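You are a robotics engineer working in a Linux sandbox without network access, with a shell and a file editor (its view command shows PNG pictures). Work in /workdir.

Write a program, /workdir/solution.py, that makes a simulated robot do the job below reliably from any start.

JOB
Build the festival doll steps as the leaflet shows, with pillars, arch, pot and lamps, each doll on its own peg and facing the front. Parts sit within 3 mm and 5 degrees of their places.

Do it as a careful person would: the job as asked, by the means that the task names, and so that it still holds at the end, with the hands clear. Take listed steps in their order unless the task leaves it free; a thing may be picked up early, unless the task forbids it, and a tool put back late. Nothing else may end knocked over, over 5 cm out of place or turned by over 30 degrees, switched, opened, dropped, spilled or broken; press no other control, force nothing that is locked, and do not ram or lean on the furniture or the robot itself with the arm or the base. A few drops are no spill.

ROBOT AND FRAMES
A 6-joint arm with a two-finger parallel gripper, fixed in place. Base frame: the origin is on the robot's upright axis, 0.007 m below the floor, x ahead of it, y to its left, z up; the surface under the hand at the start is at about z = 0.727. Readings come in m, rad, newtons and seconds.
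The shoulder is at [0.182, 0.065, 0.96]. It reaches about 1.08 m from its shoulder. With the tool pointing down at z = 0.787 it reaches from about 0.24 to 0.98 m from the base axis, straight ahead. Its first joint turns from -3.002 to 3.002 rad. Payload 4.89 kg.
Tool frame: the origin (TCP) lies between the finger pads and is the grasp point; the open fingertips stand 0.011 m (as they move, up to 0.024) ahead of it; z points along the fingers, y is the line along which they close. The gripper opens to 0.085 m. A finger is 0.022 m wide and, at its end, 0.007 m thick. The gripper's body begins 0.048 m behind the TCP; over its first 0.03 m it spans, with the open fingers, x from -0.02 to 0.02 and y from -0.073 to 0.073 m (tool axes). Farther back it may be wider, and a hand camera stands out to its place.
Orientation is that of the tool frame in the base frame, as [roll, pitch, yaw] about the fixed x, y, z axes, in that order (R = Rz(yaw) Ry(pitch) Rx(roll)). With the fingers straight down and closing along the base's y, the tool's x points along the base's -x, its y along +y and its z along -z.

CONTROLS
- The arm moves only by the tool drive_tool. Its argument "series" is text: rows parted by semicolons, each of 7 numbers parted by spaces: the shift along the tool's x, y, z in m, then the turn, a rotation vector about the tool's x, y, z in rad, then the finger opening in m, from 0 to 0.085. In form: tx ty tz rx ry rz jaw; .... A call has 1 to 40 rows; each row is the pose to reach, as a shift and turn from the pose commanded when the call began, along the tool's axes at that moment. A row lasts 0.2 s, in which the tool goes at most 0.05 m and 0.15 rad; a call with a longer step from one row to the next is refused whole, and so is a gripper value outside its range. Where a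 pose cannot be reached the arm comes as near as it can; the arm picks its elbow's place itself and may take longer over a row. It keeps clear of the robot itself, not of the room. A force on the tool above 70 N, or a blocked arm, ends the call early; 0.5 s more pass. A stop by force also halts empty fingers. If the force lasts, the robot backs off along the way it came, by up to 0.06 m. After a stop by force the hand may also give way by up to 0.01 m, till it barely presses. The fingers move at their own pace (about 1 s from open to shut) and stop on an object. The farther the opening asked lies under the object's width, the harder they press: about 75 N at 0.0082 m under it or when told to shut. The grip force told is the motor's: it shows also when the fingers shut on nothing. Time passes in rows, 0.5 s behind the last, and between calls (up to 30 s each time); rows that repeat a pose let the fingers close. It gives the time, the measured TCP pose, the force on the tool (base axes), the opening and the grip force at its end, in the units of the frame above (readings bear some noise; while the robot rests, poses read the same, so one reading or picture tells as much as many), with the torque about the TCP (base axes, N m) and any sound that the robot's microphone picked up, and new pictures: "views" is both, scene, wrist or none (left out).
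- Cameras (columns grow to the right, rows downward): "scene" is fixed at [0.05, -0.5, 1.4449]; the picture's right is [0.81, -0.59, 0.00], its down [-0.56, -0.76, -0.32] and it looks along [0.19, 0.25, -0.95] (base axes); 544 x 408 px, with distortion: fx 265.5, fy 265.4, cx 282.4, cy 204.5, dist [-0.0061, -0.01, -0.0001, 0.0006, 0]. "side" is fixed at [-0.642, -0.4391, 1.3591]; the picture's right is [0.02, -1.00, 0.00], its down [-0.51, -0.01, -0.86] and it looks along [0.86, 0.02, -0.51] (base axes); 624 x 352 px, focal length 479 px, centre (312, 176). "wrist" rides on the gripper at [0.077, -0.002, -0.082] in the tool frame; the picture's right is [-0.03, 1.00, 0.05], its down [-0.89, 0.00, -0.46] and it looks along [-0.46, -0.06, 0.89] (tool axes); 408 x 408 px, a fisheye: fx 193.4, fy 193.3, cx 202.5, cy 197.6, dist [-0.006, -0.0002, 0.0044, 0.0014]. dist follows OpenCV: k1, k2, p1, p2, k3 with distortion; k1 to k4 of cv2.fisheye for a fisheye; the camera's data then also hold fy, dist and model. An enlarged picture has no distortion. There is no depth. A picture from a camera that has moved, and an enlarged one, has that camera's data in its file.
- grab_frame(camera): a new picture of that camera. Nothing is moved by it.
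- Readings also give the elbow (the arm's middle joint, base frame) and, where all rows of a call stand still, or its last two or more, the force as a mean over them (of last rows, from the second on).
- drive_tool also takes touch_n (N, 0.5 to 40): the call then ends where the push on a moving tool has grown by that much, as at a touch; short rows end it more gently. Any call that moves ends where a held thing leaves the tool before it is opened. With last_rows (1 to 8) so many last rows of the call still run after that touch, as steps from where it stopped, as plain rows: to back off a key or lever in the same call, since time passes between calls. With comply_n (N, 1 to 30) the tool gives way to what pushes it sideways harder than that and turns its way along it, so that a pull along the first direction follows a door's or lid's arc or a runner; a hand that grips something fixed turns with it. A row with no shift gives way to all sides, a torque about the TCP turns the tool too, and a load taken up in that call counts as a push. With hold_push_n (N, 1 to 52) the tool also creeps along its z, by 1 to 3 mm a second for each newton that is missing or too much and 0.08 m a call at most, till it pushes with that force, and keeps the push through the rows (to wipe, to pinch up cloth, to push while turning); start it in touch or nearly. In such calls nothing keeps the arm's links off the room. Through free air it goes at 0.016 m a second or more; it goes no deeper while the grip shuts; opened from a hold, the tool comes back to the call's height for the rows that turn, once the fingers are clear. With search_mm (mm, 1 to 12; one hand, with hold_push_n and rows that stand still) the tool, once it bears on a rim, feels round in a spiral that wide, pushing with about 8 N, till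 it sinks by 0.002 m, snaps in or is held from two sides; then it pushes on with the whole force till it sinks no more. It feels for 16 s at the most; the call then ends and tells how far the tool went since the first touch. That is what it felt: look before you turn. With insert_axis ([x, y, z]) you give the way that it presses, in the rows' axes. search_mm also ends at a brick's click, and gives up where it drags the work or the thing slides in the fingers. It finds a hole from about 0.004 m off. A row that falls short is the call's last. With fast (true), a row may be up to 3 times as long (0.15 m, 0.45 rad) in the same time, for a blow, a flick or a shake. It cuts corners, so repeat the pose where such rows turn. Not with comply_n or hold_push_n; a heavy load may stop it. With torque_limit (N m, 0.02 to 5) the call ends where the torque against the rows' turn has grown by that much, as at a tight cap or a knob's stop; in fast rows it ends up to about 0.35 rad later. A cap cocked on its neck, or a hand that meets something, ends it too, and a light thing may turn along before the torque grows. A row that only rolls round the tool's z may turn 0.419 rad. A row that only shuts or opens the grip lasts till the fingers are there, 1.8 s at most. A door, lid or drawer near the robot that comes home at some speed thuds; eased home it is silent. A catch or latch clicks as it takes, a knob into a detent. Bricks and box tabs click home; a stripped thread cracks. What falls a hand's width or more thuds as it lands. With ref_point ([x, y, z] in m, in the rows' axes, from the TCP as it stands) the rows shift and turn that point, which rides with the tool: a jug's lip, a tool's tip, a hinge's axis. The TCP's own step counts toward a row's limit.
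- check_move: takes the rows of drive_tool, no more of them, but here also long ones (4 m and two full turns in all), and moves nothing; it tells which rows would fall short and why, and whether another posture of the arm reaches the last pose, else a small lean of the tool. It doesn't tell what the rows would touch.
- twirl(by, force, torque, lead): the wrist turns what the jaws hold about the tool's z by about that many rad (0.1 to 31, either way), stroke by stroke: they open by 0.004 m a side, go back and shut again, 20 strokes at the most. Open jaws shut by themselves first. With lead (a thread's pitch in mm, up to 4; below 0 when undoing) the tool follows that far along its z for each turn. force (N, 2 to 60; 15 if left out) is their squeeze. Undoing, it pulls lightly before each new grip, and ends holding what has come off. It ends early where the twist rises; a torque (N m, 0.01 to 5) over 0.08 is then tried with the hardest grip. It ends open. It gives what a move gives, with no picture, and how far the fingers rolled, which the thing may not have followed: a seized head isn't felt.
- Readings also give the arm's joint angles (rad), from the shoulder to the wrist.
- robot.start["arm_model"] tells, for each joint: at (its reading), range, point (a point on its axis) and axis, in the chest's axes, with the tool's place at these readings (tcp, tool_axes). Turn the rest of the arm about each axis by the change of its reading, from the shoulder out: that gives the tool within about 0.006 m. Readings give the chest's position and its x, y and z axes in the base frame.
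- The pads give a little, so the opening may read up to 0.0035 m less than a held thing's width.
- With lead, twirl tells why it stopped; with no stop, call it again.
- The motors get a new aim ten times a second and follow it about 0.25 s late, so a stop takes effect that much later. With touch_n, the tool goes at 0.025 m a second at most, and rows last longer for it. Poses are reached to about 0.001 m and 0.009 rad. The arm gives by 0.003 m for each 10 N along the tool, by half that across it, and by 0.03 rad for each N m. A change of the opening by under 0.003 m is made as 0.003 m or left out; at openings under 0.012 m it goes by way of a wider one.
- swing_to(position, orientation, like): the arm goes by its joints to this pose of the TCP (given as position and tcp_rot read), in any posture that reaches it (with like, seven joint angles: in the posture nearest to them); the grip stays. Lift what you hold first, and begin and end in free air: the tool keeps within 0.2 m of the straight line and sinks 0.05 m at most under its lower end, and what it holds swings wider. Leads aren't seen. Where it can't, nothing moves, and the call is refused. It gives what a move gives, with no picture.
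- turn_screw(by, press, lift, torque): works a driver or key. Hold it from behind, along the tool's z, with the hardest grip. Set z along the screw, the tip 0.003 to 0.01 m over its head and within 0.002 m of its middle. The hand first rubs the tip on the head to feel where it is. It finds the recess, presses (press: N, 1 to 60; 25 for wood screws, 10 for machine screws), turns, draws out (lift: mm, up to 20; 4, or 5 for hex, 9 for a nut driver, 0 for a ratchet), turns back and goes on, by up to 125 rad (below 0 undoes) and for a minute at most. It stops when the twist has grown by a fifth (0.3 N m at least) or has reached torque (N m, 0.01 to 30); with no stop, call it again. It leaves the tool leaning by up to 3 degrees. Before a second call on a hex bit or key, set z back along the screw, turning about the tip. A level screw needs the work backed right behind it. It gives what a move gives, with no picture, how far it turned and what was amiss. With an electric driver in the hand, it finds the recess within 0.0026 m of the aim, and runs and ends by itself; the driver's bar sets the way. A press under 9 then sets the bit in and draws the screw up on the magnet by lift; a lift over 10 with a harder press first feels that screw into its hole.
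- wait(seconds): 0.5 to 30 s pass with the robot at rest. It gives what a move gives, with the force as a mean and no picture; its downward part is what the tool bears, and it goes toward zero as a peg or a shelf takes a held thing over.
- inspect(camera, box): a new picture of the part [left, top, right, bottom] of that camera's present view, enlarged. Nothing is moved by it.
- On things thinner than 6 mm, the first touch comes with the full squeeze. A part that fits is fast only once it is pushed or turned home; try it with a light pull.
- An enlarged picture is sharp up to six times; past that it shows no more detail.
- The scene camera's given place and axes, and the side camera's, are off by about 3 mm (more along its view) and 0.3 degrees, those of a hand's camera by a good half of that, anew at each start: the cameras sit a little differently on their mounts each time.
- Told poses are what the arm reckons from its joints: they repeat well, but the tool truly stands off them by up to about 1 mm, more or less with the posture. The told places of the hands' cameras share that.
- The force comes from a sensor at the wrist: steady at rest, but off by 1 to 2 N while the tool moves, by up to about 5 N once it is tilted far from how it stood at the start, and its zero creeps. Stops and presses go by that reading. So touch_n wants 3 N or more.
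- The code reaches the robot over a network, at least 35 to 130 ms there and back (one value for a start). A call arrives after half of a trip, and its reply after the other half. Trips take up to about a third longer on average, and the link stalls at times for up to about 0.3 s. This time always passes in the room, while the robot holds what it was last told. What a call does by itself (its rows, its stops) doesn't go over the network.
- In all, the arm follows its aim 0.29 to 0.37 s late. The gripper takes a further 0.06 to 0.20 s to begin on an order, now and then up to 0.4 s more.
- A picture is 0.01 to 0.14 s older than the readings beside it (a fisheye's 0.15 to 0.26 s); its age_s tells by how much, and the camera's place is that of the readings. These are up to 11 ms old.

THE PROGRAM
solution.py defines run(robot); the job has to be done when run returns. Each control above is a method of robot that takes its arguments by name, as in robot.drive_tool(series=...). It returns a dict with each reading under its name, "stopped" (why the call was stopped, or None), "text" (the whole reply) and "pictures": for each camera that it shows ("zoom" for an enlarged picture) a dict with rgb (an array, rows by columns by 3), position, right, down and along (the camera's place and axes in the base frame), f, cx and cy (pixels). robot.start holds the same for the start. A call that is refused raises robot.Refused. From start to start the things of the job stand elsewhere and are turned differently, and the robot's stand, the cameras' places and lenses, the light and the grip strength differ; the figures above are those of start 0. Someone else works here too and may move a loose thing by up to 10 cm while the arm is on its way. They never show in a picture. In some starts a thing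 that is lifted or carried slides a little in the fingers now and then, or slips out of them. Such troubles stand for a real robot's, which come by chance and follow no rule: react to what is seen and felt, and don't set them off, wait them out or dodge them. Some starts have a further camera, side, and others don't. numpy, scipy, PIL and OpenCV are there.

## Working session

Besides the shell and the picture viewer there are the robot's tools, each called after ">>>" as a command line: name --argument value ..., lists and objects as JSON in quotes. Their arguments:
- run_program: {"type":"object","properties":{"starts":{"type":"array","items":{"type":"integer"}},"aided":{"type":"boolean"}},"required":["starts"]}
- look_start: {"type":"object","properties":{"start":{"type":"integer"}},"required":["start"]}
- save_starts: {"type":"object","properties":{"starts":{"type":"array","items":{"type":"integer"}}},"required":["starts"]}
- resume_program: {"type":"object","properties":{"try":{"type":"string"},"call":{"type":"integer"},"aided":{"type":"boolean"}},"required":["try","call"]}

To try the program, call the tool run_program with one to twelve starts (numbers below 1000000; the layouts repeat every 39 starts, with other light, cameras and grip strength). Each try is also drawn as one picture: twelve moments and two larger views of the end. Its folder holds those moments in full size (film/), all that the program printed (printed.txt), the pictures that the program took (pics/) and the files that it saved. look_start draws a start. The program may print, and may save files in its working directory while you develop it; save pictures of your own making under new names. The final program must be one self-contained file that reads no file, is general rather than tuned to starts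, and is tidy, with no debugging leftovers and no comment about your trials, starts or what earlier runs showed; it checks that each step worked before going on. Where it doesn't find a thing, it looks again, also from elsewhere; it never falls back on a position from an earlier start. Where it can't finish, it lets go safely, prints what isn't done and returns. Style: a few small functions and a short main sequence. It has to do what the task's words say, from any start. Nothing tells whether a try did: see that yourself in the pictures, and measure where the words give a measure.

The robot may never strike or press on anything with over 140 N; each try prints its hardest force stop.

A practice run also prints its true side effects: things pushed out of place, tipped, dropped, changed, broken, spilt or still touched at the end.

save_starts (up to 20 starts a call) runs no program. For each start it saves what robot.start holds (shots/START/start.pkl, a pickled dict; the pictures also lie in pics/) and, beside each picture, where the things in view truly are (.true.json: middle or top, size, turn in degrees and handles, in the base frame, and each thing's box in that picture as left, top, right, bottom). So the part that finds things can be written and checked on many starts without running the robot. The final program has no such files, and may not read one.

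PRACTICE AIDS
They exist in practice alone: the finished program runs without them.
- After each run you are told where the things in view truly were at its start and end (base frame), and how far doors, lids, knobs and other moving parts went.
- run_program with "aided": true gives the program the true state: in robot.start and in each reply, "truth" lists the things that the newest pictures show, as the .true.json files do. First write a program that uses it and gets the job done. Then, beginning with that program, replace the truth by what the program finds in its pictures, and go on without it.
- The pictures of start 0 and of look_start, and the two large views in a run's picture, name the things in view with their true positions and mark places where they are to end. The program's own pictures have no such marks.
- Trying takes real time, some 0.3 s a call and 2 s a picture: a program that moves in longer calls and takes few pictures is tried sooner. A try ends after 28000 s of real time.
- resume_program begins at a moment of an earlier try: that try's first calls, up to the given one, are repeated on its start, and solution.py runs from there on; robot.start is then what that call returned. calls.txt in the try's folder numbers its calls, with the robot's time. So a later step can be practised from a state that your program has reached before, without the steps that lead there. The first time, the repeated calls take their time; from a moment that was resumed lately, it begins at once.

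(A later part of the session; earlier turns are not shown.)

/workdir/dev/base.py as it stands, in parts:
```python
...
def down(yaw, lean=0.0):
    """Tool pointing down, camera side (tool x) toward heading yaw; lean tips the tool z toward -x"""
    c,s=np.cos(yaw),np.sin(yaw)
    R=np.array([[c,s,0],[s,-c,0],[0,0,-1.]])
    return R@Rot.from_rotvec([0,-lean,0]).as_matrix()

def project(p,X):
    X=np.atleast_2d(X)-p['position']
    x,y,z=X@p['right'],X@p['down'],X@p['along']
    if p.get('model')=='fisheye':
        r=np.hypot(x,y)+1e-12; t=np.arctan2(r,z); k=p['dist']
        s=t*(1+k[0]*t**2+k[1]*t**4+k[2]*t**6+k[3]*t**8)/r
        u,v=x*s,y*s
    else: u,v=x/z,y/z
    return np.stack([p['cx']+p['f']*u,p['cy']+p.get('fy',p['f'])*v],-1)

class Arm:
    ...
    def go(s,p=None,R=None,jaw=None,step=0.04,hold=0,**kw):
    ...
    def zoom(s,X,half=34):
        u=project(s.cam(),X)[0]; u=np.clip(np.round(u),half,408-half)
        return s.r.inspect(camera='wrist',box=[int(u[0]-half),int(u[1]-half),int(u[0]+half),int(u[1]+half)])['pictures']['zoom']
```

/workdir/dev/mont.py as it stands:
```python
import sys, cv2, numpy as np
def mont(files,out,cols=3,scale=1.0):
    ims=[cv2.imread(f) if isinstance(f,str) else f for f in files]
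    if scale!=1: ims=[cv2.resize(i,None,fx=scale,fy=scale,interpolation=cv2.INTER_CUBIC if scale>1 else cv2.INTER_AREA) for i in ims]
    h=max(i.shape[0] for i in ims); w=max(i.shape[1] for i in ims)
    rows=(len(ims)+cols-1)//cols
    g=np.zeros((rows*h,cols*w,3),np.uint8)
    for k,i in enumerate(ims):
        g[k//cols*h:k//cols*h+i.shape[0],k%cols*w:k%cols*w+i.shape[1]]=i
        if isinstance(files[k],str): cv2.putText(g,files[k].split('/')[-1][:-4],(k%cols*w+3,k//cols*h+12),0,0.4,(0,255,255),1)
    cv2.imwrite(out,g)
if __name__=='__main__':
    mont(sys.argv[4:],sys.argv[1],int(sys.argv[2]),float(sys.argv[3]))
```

View /workdir/v/a.png

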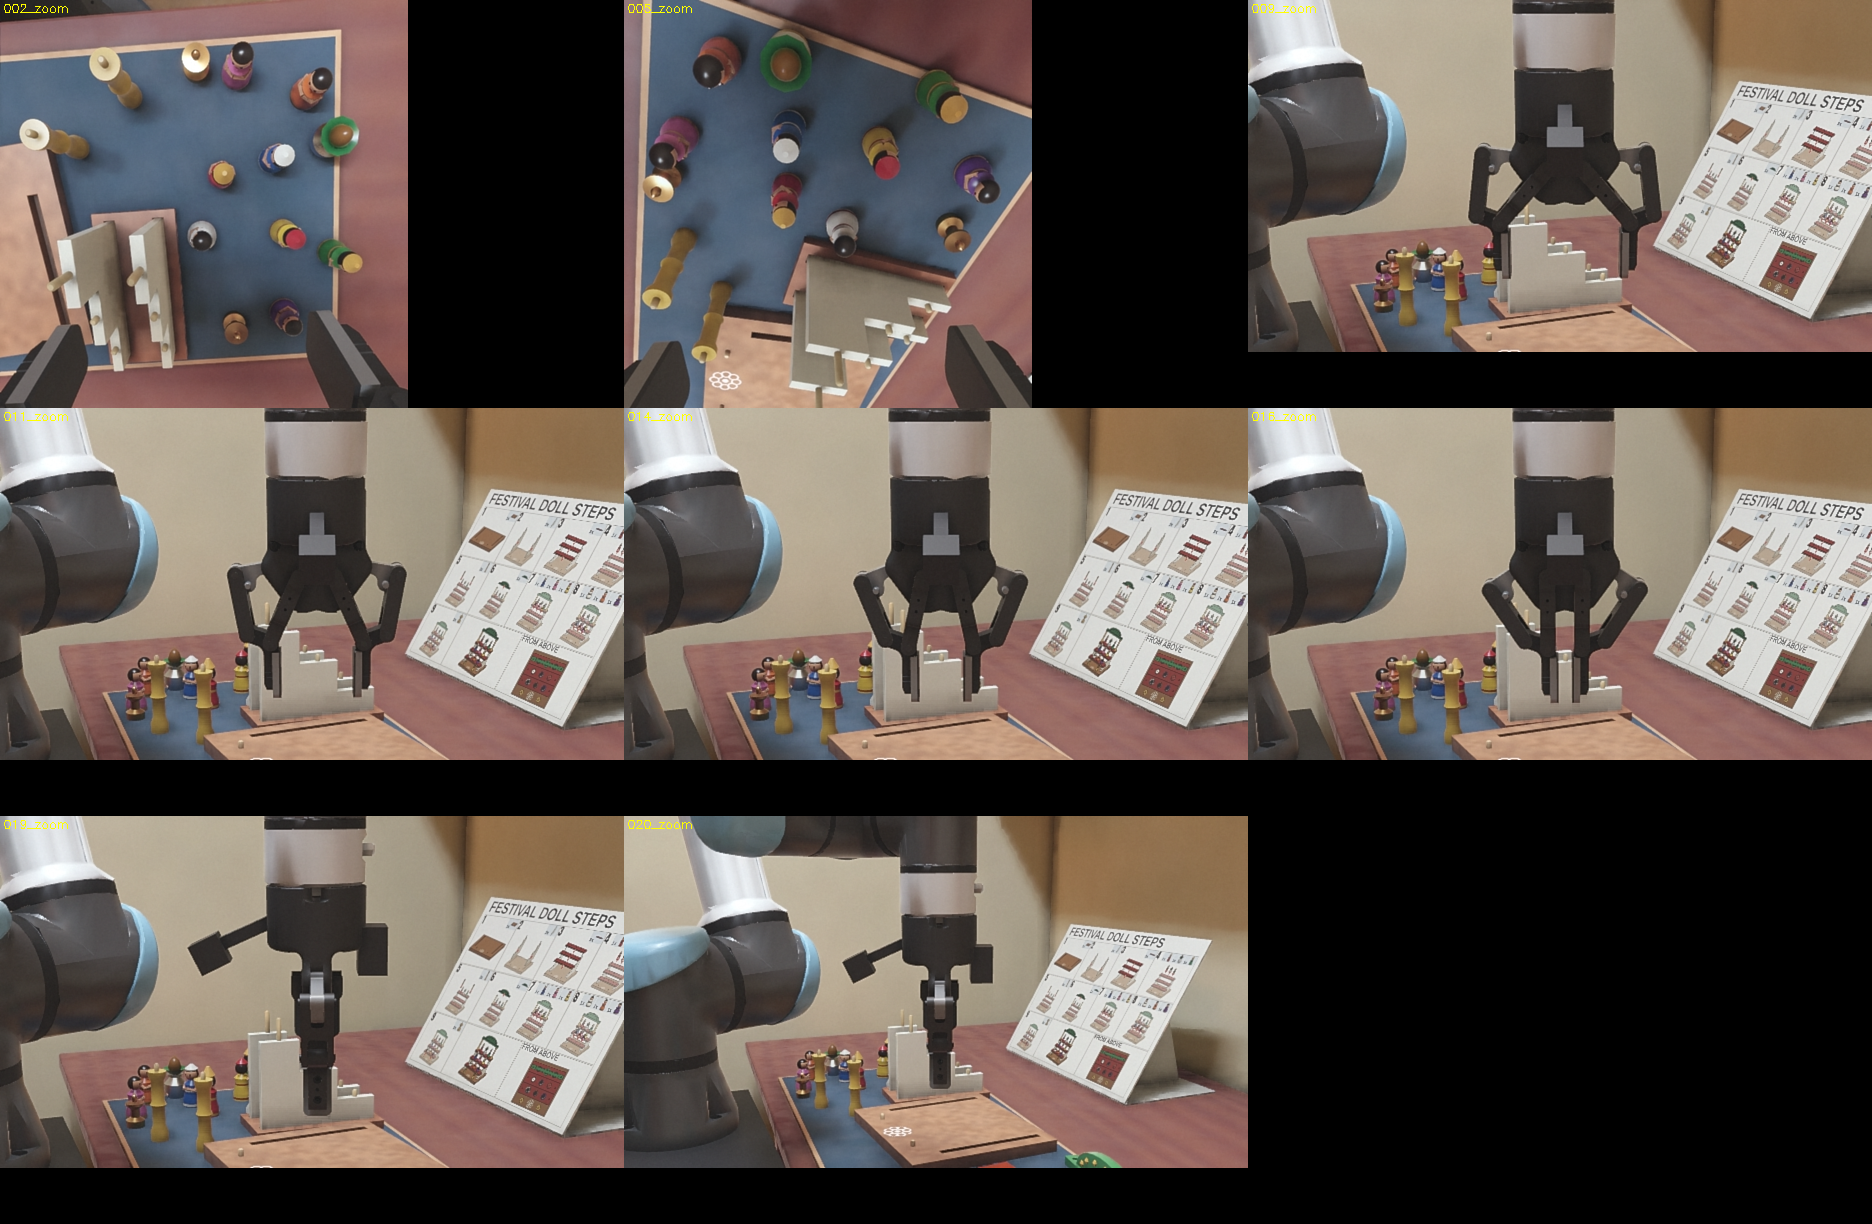

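```bash
cd /workdir; cat > dev/util.py <<'E'
import sys; sys.path.insert(0,'/workdir/dev')
from base import *
from mont import mont
np.set_printoptions(precision=4,suppress=True,linewidth=200)
def rect(p,o,eu,ev,ur,vr,res,grid=10,label=True):
    """plane view: u right, v up, in mm"""
    u,v=np.meshgrid(np.arange(ur[0],ur[1],res),np.arange(vr[1],vr[0],-res))
    X=o+(u[...,None]*eu+v[...,None]*ev)/1000
    m=project(p,X.reshape(-1,3)).reshape(*u.shape,2).astype(np.float32)
    im=cv2.remap(p['rgb'],m,None,cv2.INTER_CUBIC)[...,::-1].copy()
    if grid:
        ov=im.copy()
        for g in range(int(np.ceil(ur[0]/grid))*grid,int(ur[1]),grid):
            x=int(round((g-ur[0])/res)); cv2.line(ov,(x,0),(x,9999),(255,255,0),1)
        for g in range(int(np.ceil(vr[0]/grid))*grid,int(vr[1]),grid):
            y=int(round((vr[1]-g)/res)); cv2.line(ov,(0,y),(9999,y),(255,255,0),1)
        im=cv2.addWeighted(im,0.72,ov,0.28,0)
        if label:
            for g in range(int(np.ceil(ur[0]/grid))*grid,int(ur[1]),grid):
                cv2.putText(im,str(g),(int((g-ur[0])/res)-8,im.shape[0]-3),0,0.33,(255,255,255),1)
            for g in range(int(np.ceil(vr[0]/grid))*grid,int(vr[1]),grid):
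                cv2.putText(im,str(g),(0,int((vr[1]-g)/res)+3),0,0.33,(255,255,255),1)
    return im
def ray(p,u):
    d=p['along']+p['right']*(u[0]-p['cx'])/p['f']+p['down']*(u[1]-p['cy'])/p['f']; return d/np.linalg.norm(d)
def hit(p,u,z):
    d=ray(p,u); return p['position']+d*(z-p['position'][2])/d[2]
def tri(ps,us):
    A=np.zeros((3,3)); b=np.zeros(3)
    for p,u in zip(ps,us):
        d=ray(p,u); M=np.eye(3)-np.outer(d,d); A+=M; b+=M@p['position']
    return np.linalg.solve(A,b)
E
python3 -c "
from dev.util import *
D=pickle.load(open('runs/006_start16/data.pkl','rb'))['D']
ims=[]
for i in (3,4):
    d=D[i]; d['rgb']=(255*(d['rgb']/255.)**0.6).astype(np.uint8); ims.append(rect(d,d['tp'],d['tR'][:,1],-d['tR'][:,2],(-85,85),(-35,175),0.33))
d=D[6]; d['rgb']=(255*(d['rgb']/255.)**0.6).astype(np.uint8); ims.append(rect(d,d['tp'],d['tR'][:,0],-d['tR'][:,2],(-65,105),(-35,175),0.33))
mont(ims,'v/a.png',3)
for n,a,b in (('lamp',(195,54),(656-624,189)),('lamp',(236,333),(959-624,244)),('green',(354,263),(954-624,109)),('pot',(342,132),(785-624,66))):
    print(n,tri(D[:2],[a,b]))
"
```

```text
lamp [0.2705 0.2955 0.7601]
lamp [0.5246 0.3071 0.7619]
green [0.4592 0.4145 0.7813]
pot [0.3488 0.4099 0.7751]
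```

View /workdir/v/a.png

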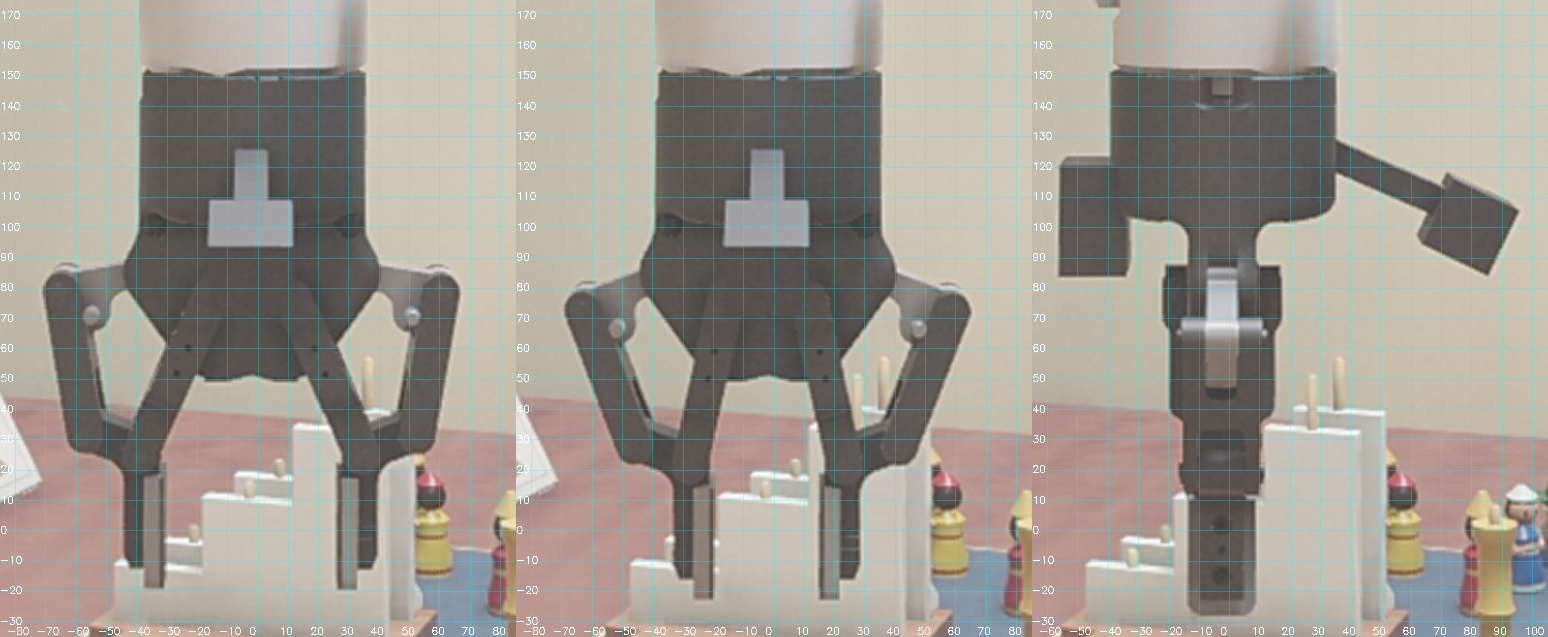

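```bash
cd /workdir; cat dev/base.py > solution.py; cat >> solution.py <<'E'
def run(robot):
    a=Arm(robot)
    ez=np.array([0,0,1.]); z0=0.727
    F=dict(pillar=(0.327,0.171,-99),pillar2=(0.286,0.23,0),orange=(0.303,0.396,32),purple=(0.521,0.362,-44),blue=(0.36,0.361,-51),pink=(0.278,0.333,57),yellow=(0.433,0.366,117),red=(0.37,0.308,-102),pot=(0.349,0.412,9),white=(0.428,0.283,13),lamp2=(0.2705,0.2965,0),lamp=(0.5246,0.3085,0),green=(0.4592,0.416,0))
    D=[]
    sc=robot.start['pictures']['side']
    def show(tag,X,half):
        u=project(sc,X)[0]
        z=robot.inspect(camera='side',box=[int(max(0,u[0]-half)),int(max(0,u[1]-half)),int(u[0]+half),int(min(352,u[1]+half))])['pictures']['zoom']; z.update(tag=tag,tp=a.p,tR=a.R,w=a.o['width']); D.append(z)
    P=sc['position']+0.6*sc['along']; P[2]=sc['position'][2]-0.005
    h=np.arctan2(-sc['along'][1],-sc['along'][0])
    for n,yaw,hs in (('red',-100,(4,10,16,22,28,34,20)),('pillar',-140,(75,65,50,35,50)),('lamp',-100,(24,16,4)),('white',-90,(28,22,16)),('purple',-90,(20,)),('green',-110,(20,)),('yellow',-130,(26,20,)),('blue',-110,(20,)),('pot',-150,(40,32,26,20,14)),('orange',-160,(26,20,)),('pink',-100,(26,20,))):
        X=np.array([*F[n][:2],z0]); R=down(np.radians(yaw))
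        a.go(X+0.25*ez,R,jaw=0.036)
        for hh in hs:
            a.go(X+(hh+23.3)/1000*ez,step=0.02,jaw=0.036,hold=1); a.go(jaw=0.0,hold=3); print(n,hh,a.o['width'],a.o['finger_force'],a.o['ft_force'],np.round((a.p-a.P)*1000,1),end=' | ')
            if hh is not hs[-1] or hs.count(hh)>1 and not D[-1:]==[] and False: a.go(jaw=0.036,hold=2)
            elif hs.count(hh)>1: a.go(jaw=0.036,hold=2)
        a.go(jaw=0.0,hold=2)
        G=a.P.copy(); print()
        a.go(X+0.25*ez,step=0.02); a.go(P,down(h),hold=2); show(n,P-0.008*ez,30 if n!='pillar' else 42); print(a.o['width'],a.o['mean force'])
        z=a.zoom(a.p-0.012*ez,50); z.update(tag=n+'_hand',tp=a.p,tR=a.R); D.append(z)
        if n in('red','pillar','lamp','pot'):
            a.go(R=down(h,-0.9),hold=2); show(n+'_under',P+a.Q[:,2]*(0.03 if n!='pillar' else 0.06),30); a.go(R=down(h))
        a.go(X+0.25*ez,R); a.go(G,step=0.02); a.go(jaw=0.036,hold=2); a.go(X+0.25*ez,step=0.02)
        pickle.dump(dict(D=D),open('data.pkl','wb'))
E
```

```text
(no output)
```

>>> run_program --starts '[16]'

```text
start 16: the program ran to its end; ended at 455 s after 208 calls; force stops 0; side effects: none; picture: runs/007_start16/film.png
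truly, at the start (base frame, m): doll steps plinth middle [0.429, 0.034, 0.74], turned -87.0 degrees; white stepped side middle [0.476, 0.189, 0.8], turned 87.0 degrees; white stepped side middle [0.478, 0.238, 0.8], turned 87.0 degrees; red tread middle [0.256, -0.233, 0.743], turned 87.0 degrees; red tread middle [0.337, -0.254, 0.743], turned 89.0 degrees; red tread middle [0.427, -0.232, 0.743], turned 95.0 degrees; gold pillar middle [0.327, 0.171, 0.774], turned -99.0 degrees; gold pillar middle [0.286, 0.23, 0.774], turned -115.0 degrees; green arch middle [0.521, -0.226, 0.749], turned 82.0 degrees; orange doll middle [0.303, 0.396, 0.754], turned 32.0 degrees; purple doll middle [0.521, 0.362, 0.751], turned -44.0 degrees; blue doll middle [0.36, 0.361, 0.756], turned -51.0 degrees; pink doll middle [0.278, 0.333, 0.755], turned 57.0 degrees; yellow doll middle [0.433, 0.366, 0.756], turned 117.0 degrees; red doll middle [0.37, 0.308, 0.76], turned -102.0 degrees; silver toy pot middle [0.349, 0.412, 0.757], turned 9.0 degrees
truly, at the end (base frame, m): doll steps plinth middle [0.429, 0.034, 0.74], turned -87.0 degrees; white stepped side middle [0.476, 0.189, 0.8], turned 87.0 degrees; white stepped side middle [0.478, 0.238, 0.8], turned 87.0 degrees; red tread middle [0.256, -0.233, 0.743], turned 87.0 degrees; red tread middle [0.337, -0.254, 0.743], turned 89.0 degrees; red tread middle [0.427, -0.232, 0.743], turned 95.0 degrees; gold pillar middle [0.328, 0.171, 0.774], turned -99.0 degrees; gold pillar middle [0.286, 0.23, 0.774], turned -115.0 degrees; green arch middle [0.521, -0.226, 0.749], turned 82.0 degrees; white doll middle [0.428, 0.284, 0.751], turned 13.0 degrees; orange doll middle [0.303, 0.396, 0.754], turned 32.0 degrees; purple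 doll middle [0.522, 0.362, 0.751], turned -44.0 degrees; blue doll middle [0.36, 0.36, 0.756], turned -52.0 degrees; pink doll middle [0.278, 0.332, 0.755], turned 57.0 degrees; yellow doll middle [0.433, 0.366, 0.756], turned 118.0 degrees; red doll middle [0.37, 0.308, 0.76], turned -103.0 degrees
red 4 0.0252 81.0 [0.3, 0.0, 0.7] [ 0.1 -0.3 -0.2] | red 10 0.0247 80.5 [0.1, -0.1, -0.1] [-0.3 -0.3 -0.1] | red 16 0.0237 80.4 [0.3, 0.1, 0.1] [-0.5 -0.2  0.2] | red 22 0.0229 80.4 [-0.1, -0.3, -0.2] [-0.5 -0.3  0. ] | red 28 0.0216 81.2 [-0.2, -0.2, 0.0] [-0.2 -0.3 -0.1] | red 34 0.0208 80.7 [0.1, -0.4, 0.1] [-0.4 -0.3  0. ] | red 20 0.0231 80.9 [-0.2, -0.2, 0.4] [-0.6 -0.5 -0.1] | 
0.0231 [-0.15, -0.56, 0.31]
pillar 75 0.0213 80.7 [0.2, -0.1, 0.5] [-0.1 -0.5  0.2] | pillar 65 0.0213 80.7 [-0.2, -0.1, 0.5] [-0.5 -0.5 -0.1] | pillar 50 0.0213 79.8 [0.0, -0.3, 0.5] [-0.7 -0.6  0.6] | pillar 35 0.0187 80.3 [0.4, -0.1, 0.1] [-0.7 -0.6 -0.1] | pillar 50 0.0213 80.6 [0.0, -0.1, -0.2] [-0.8 -0.4  0. ] | 
0.0213 [0.02, -0.54, 0.35]
lamp 24 0.0231 80.3 [-0.2, -0.2, 0.9] [-0.4 -0.2  0.2] | lamp 16 0.0231 80.7 [0.0, 0.0, 0.7] [-0.4 -0.2  0.1] | lamp 4 0.0237 81.0 [-0.2, 0.1, 0.4] [-0.6 -0.2  0.1] | 
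0.0237 [-0.18, -0.44, 0.05]
white 28 0.0203 80.8 [0.4, -0.3, 0.4] [-0.1 -0.5 -0.2] | white 22 0.0231 81.3 [0.4, 0.1, 0.1] [-0.1 -0.5 -0.3] | white 16 0.0255 80.5 [0.1, -0.2, 0.0] [-0.2 -0.6  0.1] | 
0.0255 [0.04, -0.62, -0.06]
purple 20 0.0244 81.0 [-0.3, 0.1, 0.5] [-0.2 -0.5 -0.4] | 
0.0244 [-0.18, -0.64, 0.2]
green 20 0.0244 81.3 [-0.1, 0.2, 0.3] [ 0.9 -0.3 -0.2] | 
0.0244 [-0.13, -0.45, -0.09]
yellow 26 0.0221 80.1 [0.1, 0.0, 0.3] [-0.1 -0.4 -0.3] | yellow 20 0.0231 80.6 [-0.1, 0.1, 0.2] [ 0.2 -0.4 -0.3] | 
0.0231 [-0.12, -0.78, -0.01]
blue 20 0.0231 80.7 [-0.2, 0.2, 0.4] [-0.3 -0.5  0. ] | 
0.0231 [-0.2, -0.47, 0.29]
pot 40 0.0213 80.7 [-0.1, -0.1, 0.4] [ 0.  -0.2  0. ] | pot 32 0.0208 81.2 [-0.3, 0.0, 0.3] [ 0.2 -0.2 -0.2] | pot 26 0.0247 80.4 [0.0, -0.2, 0.5] [ 0.1 -0.5  0.3] | pot 20 0.0296 80.7 [0.0, 0.5, 0.5] [ 0.1 -0.3  0.3] | pot 14 0.0307 80.8 [-0.2, 0.0, 0.3] [ 0.  -0.2  0. ] | 
0.0307 [-0.08, -0.52, 0.28]
orange 26 0.0229 81.1 [0.0, -0.1, 0.2] [ 0.4 -0.3  0. ] | orange 20 0.0244 80.1 [-0.1, -0.3, 0.1] [ 0.  -0.2 -0.1] | 
0.0244 [-0.1, -0.59, 0.26]
pink 26 0.0229 80.3 [-0.1, 0.0, 0.5] [-0.6 -0.3 -0.3] | pink 20 0.0244 80.7 [-0.3, -0.1, 0.0] [-0.1 -0.3  0.2] | 
0.0244 [-0.04, -0.5, 0.11]
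```

```bash
cd /workdir; python3 -c "
from dev.util import *
D=pickle.load(open('runs/007_start16/data.pkl','rb'))['D']
H=dict(red=20,pillar=50,lamp=4,white=16,purple=20,green=20,yellow=20,blue=20,pot=14,orange=20,pink=20)
ims=[];ez=np.array([0,0,1.]);k=1.025
for d in D:
    if d['tag'] in H:
        o=d['tp']-(H[d['tag']]+23.3)/1000*ez-0.001*d['tR'][:,1]
        if d['tag']=='pillar': pil=rect(d,o,-d['tR'][:,1]*k,ez*k,(-30,30),(-8,100),0.17,5)
        else: ims.append(rect(d,o,-d['tR'][:,1]*k,ez*k,(-19,19),(-6,70),0.12,5))
mont(ims+[pil[:,18:-18]],'v/a.png',6)
mont([d['rgb'][...,::-1] if 'hand' in d['tag'] else d['rgb'][:,108:516,::-1] for d in D if '_' in d['tag']][:12],'v/b.png',4)
"
```

```text
(no output)
```

View /workdir/v/a.png

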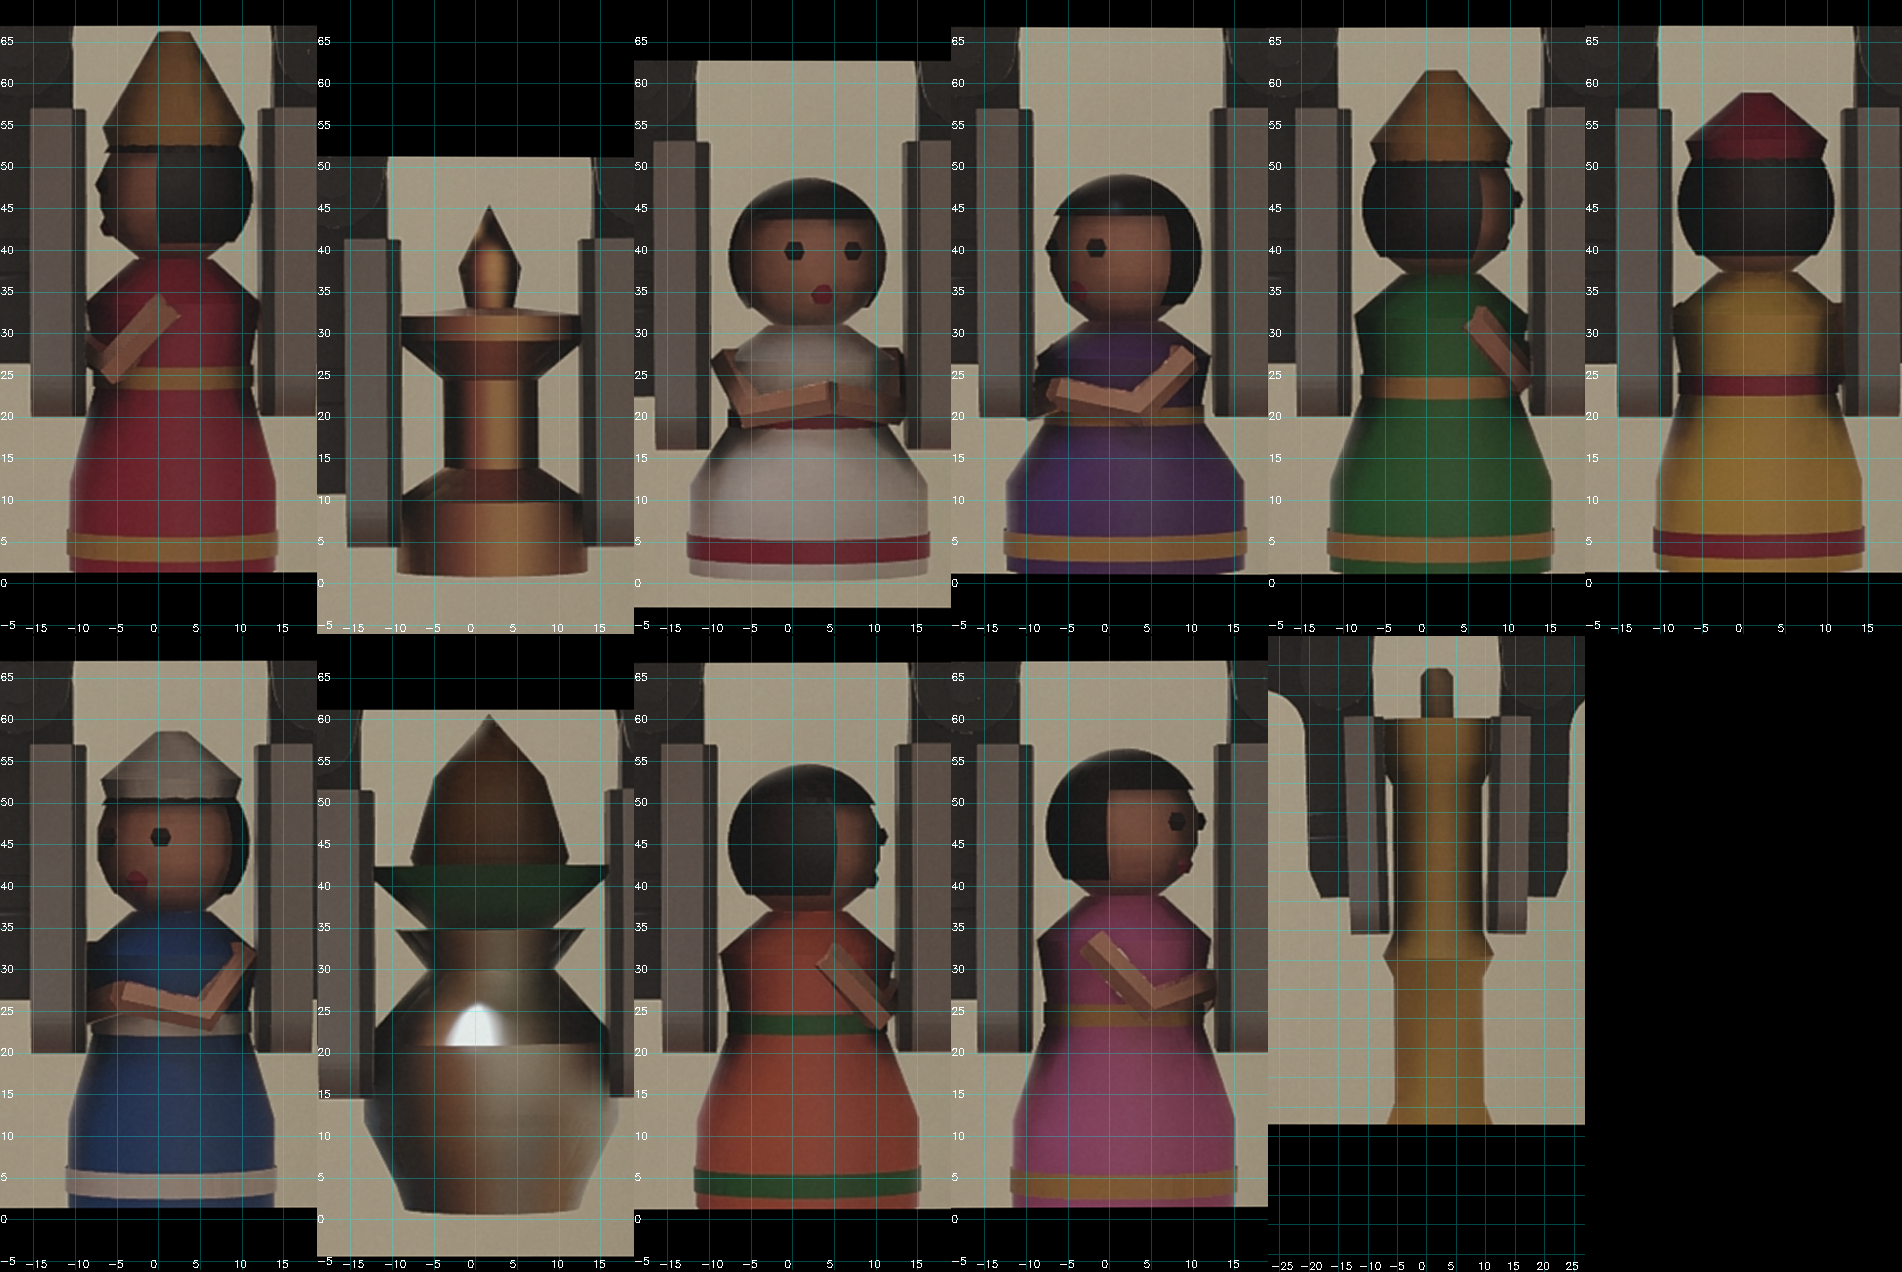

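View /workdir/v/b.png

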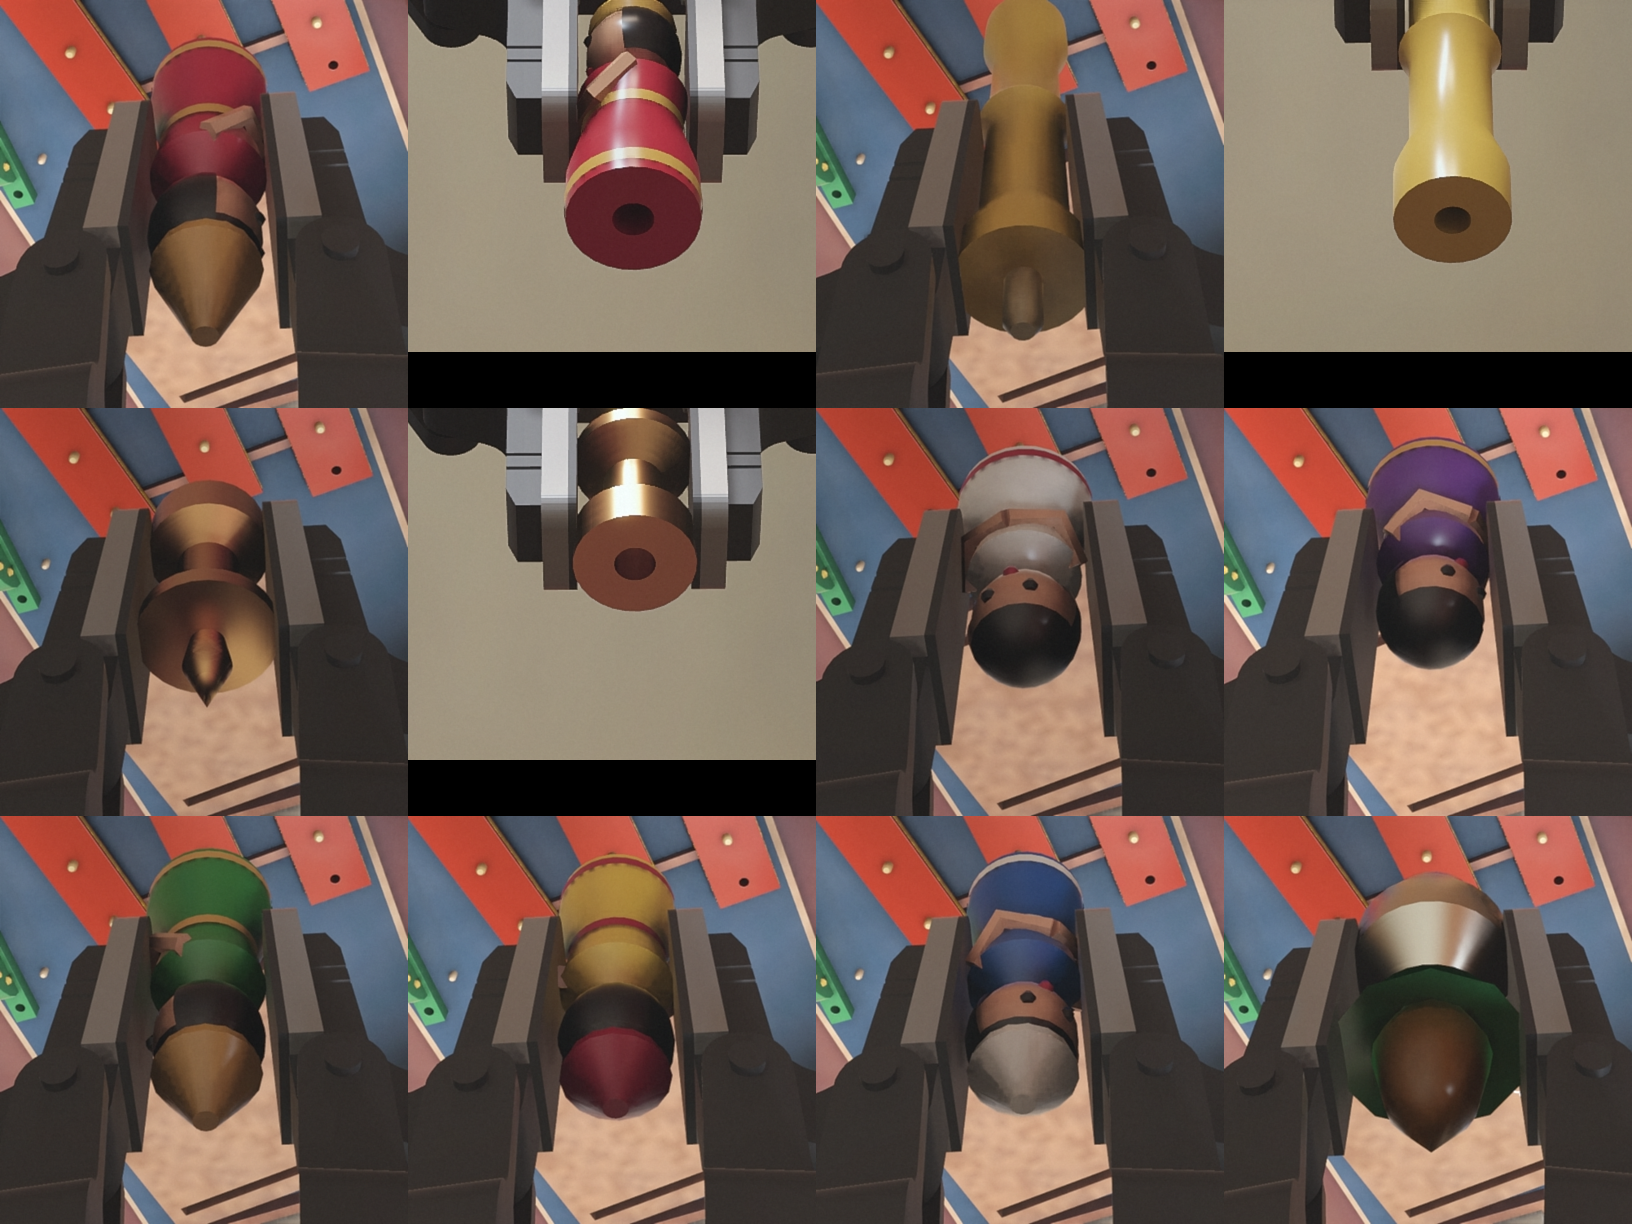

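```bash
cd /workdir; cat dev/base.py > solution.py; cat >> solution.py <<'E'
def run(robot):
    a=Arm(robot)
    ez=np.array([0,0,1.]); z0=0.727
    D=[]
    sc=robot.start['pictures']['side']
    def show(tag,X,hw,hh):
        u=project(sc,X)[0]
        z=robot.inspect(camera='side',box=[int(max(0,u[0]-hw)),int(max(0,u[1]-hh)),int(u[0]+hw),int(min(352,u[1]+hh))])['pictures']['zoom']; z.update(tag=tag,tp=a.p,tR=a.R,w=a.o['width']); D.append(z)
    def look(tag,X,yaw,tilt,d,half):
        R=down(yaw,tilt-0.3); X=np.array(X)
        c=X+d*np.array([np.cos(yaw)*np.sin(tilt),np.sin(yaw)*np.sin(tilt),np.cos(tilt)])
        p=c-R@a.cp
        a.go(p,R,hold=2)
        z=a.zoom(X,half); z.update(tag=tag,tp=a.p,tR=a.R); D.append(z)
    P=sc['position']+0.6*sc['along']; P[2]=sc['position'][2]+0.0
    h=np.arctan2(-sc['along'][1],-sc['along'][0])
    look('treads',[0.337,-0.254,0.743],np.pi,0.5,0.25,90)
    look('arch',[0.521,-0.226,0.743],np.pi,0.3,0.25,90)
    for n,X,yaw,hh,op in (('side',(0.476,0.189),-183,60,0.024),('tread',(0.337,-0.254),-91,6,0.058),('arch',(0.521,-0.226),-98,14,0.03)):
        X=np.array([*X,z0]); R=down(np.radians(yaw))
        a.go(X+0.28*ez,R,jaw=op)
        a.go(X+(hh+23.3)/1000*ez,step=0.02,hold=1); a.go(jaw=0.0,hold=3); print(n,hh,a.o['width'],a.o['finger_force'],a.o['ft_force'],np.round((a.p-a.P)*1000,1),end=' | ')
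        G=a.P.copy()
        a.go(G+0.03*ez,step=0.004); print(a.o['ft_force'])
        a.go(X+0.28*ez,step=0.02); a.go(P,down(h),hold=2,views='wrist'); print(a.o['width'],a.o['mean force'])
        z=a.o['pictures']['wrist'];  z.update(tag=n+'_hand',tp=a.p,tR=a.R); D.append(z)
        show(n+'_end',P,30,30 if n!='side' else 80)
        a.go(P,down(h-1.5708),hold=2); show(n,P,100,60 if n!='side' else 80)
        if n!='side':
            show(n+'_z',P+a.Q[:,0]*0.07,52,20)
            a.go(P,down(h));a.go(P,down(h+1.5708),hold=2); show(n,P,100,60)
            a.go(P+0.15*ez,down(h+1.5708)@Rot.from_rotvec([0.0,0,0]).as_matrix(),hold=2)
            a.go(P,down(h))
        a.go(X+0.28*ez,R); a.go(G+0.03*ez,step=0.02); a.go(G,touch_n=8); a.go(jaw=op,hold=2); a.go(X+0.28*ez,step=0.02)
        pickle.dump(dict(D=D),open('data.pkl','wb'))
E
```

```text
(no output)
```

>>> run_program --starts '[16]'

```text
start 16: the program ran to its end; ended at 126 s after 58 calls; force stops 0; side effects: none; picture: runs/008_start16/film.png
truly, at the start (base frame, m): doll steps plinth middle [0.429, 0.034, 0.74], turned -87.0 degrees; white stepped side middle [0.476, 0.189, 0.8], turned 87.0 degrees; white stepped side middle [0.478, 0.238, 0.8], turned 87.0 degrees; red tread middle [0.256, -0.233, 0.743], turned 87.0 degrees; red tread middle [0.337, -0.254, 0.743], turned 89.0 degrees; red tread middle [0.427, -0.232, 0.743], turned 95.0 degrees; gold pillar middle [0.327, 0.171, 0.774], turned -99.0 degrees; gold pillar middle [0.286, 0.23, 0.774], turned -115.0 degrees; green arch middle [0.521, -0.226, 0.749], turned 82.0 degrees; orange doll middle [0.303, 0.396, 0.754], turned 32.0 degrees; purple doll middle [0.521, 0.362, 0.751], turned -44.0 degrees;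 blue doll middle [0.36, 0.361, 0.756], turned -51.0 degrees; pink doll middle [0.278, 0.333, 0.755], turned 57.0 degrees; yellow doll middle [0.433, 0.366, 0.756], turned 117.0 degrees; red doll middle [0.37, 0.308, 0.76], turned -102.0 degrees; silver toy pot middle [0.349, 0.412, 0.757], turned 9.0 degrees
truly, at the end (base frame, m): doll steps plinth middle [0.429, 0.034, 0.74], turned -87.0 degrees; white stepped side middle [0.476, 0.189, 0.8], turned 87.0 degrees; white stepped side middle [0.478, 0.238, 0.8], turned 87.0 degrees; red tread middle [0.256, -0.233, 0.743], turned 87.0 degrees; red tread middle [0.363, -0.341, 0.749], turned 29.0 degrees; red tread middle [0.427, -0.232, 0.743], turned 95.0 degrees; gold pillar middle [0.327, 0.171, 0.774], turned -99.0 degrees; gold pillar middle [0.286, 0.23, 0.774], turned -115.0 degrees; green arch middle [0.482, -0.482, 0.741], turned 23.0 degrees; orange doll middle [0.303, 0.396, 0.754], turned 32.0 degrees; purple doll middle [0.521, 0.362, 0.751], turned -44.0 degrees; blue doll middle [0.36, 0.361, 0.756], turned -51.0 degrees; pink doll middle [0.278, 0.333, 0.755], turned 57.0 degrees; yellow doll middle [0.433, 0.366, 0.756], turned 117.0 degrees; red doll middle [0.37, 0.308, 0.76], turned -102.0 degrees; silver toy pot middle [0.349, 0.412, 0.757], turned 9.0 degrees
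side 60 0.0096 80.6 [-0.1, 0.2, -0.2] [ 0.  -0.3 -0.1] | [-0.5, 0.0, -0.7]
0.0096 [-0.32, -0.46, -0.19]
tread 6 0.0473 75.6 [0.2, -0.3, 0.4] [-0.2 -0.4  0.6] | [-0.2, -0.4, -0.7]
0.0473 [-0.39, 0.06, 0.02]
stopped stopped in row 1: the force on the tool changed by as much as was asked; the commanded pose now lies on the row's line, as far along as the tool got
arch 14 0.0117 80.8 [0.2, -0.2, 0.4] [-0.5  0.6 -1.5] | [0.0, -0.1, -0.6]
0.0117 [-0.88, -0.09, -0.26]
```

```bash
cd /workdir; python3 -c "
from dev.util import *
D=pickle.load(open('runs/008_start16/data.pkl','rb'))['D']
H=dict(side=60,tread=6,arch=14)
ims=[];ez=np.array([0,0,1.]);k=1.025*.9577*1.01
for d in D:
    n=d['tag'].split('_')[0]
    if n in H and 'w' in d:
        o=d['tp']-(H[n]+23.3-1.1)/1000*ez+0.001*d['right']
        if d['tag']=='side': s=rect(d,o,d['right']*k,ez*k,(-85,85),(-8,158),0.22)
        elif n!='side':  ims.append(rect(d,o,d['right']*k,ez*k,(-118,118),(-5,30 if n=='tread' else 52),0.22))
g=np.vstack(ims)
mont([g,s],'v/a.png',2); im=cv2.imread('v/a.png'); cv2.imwrite('v/a.png',im[:,:g.shape[1]+s.shape[1]])
mont([d['rgb'][...,::-1] for d in D if 'w' not in d],'v/b.png',3,1.3)
"
```

```text
(no output)
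```

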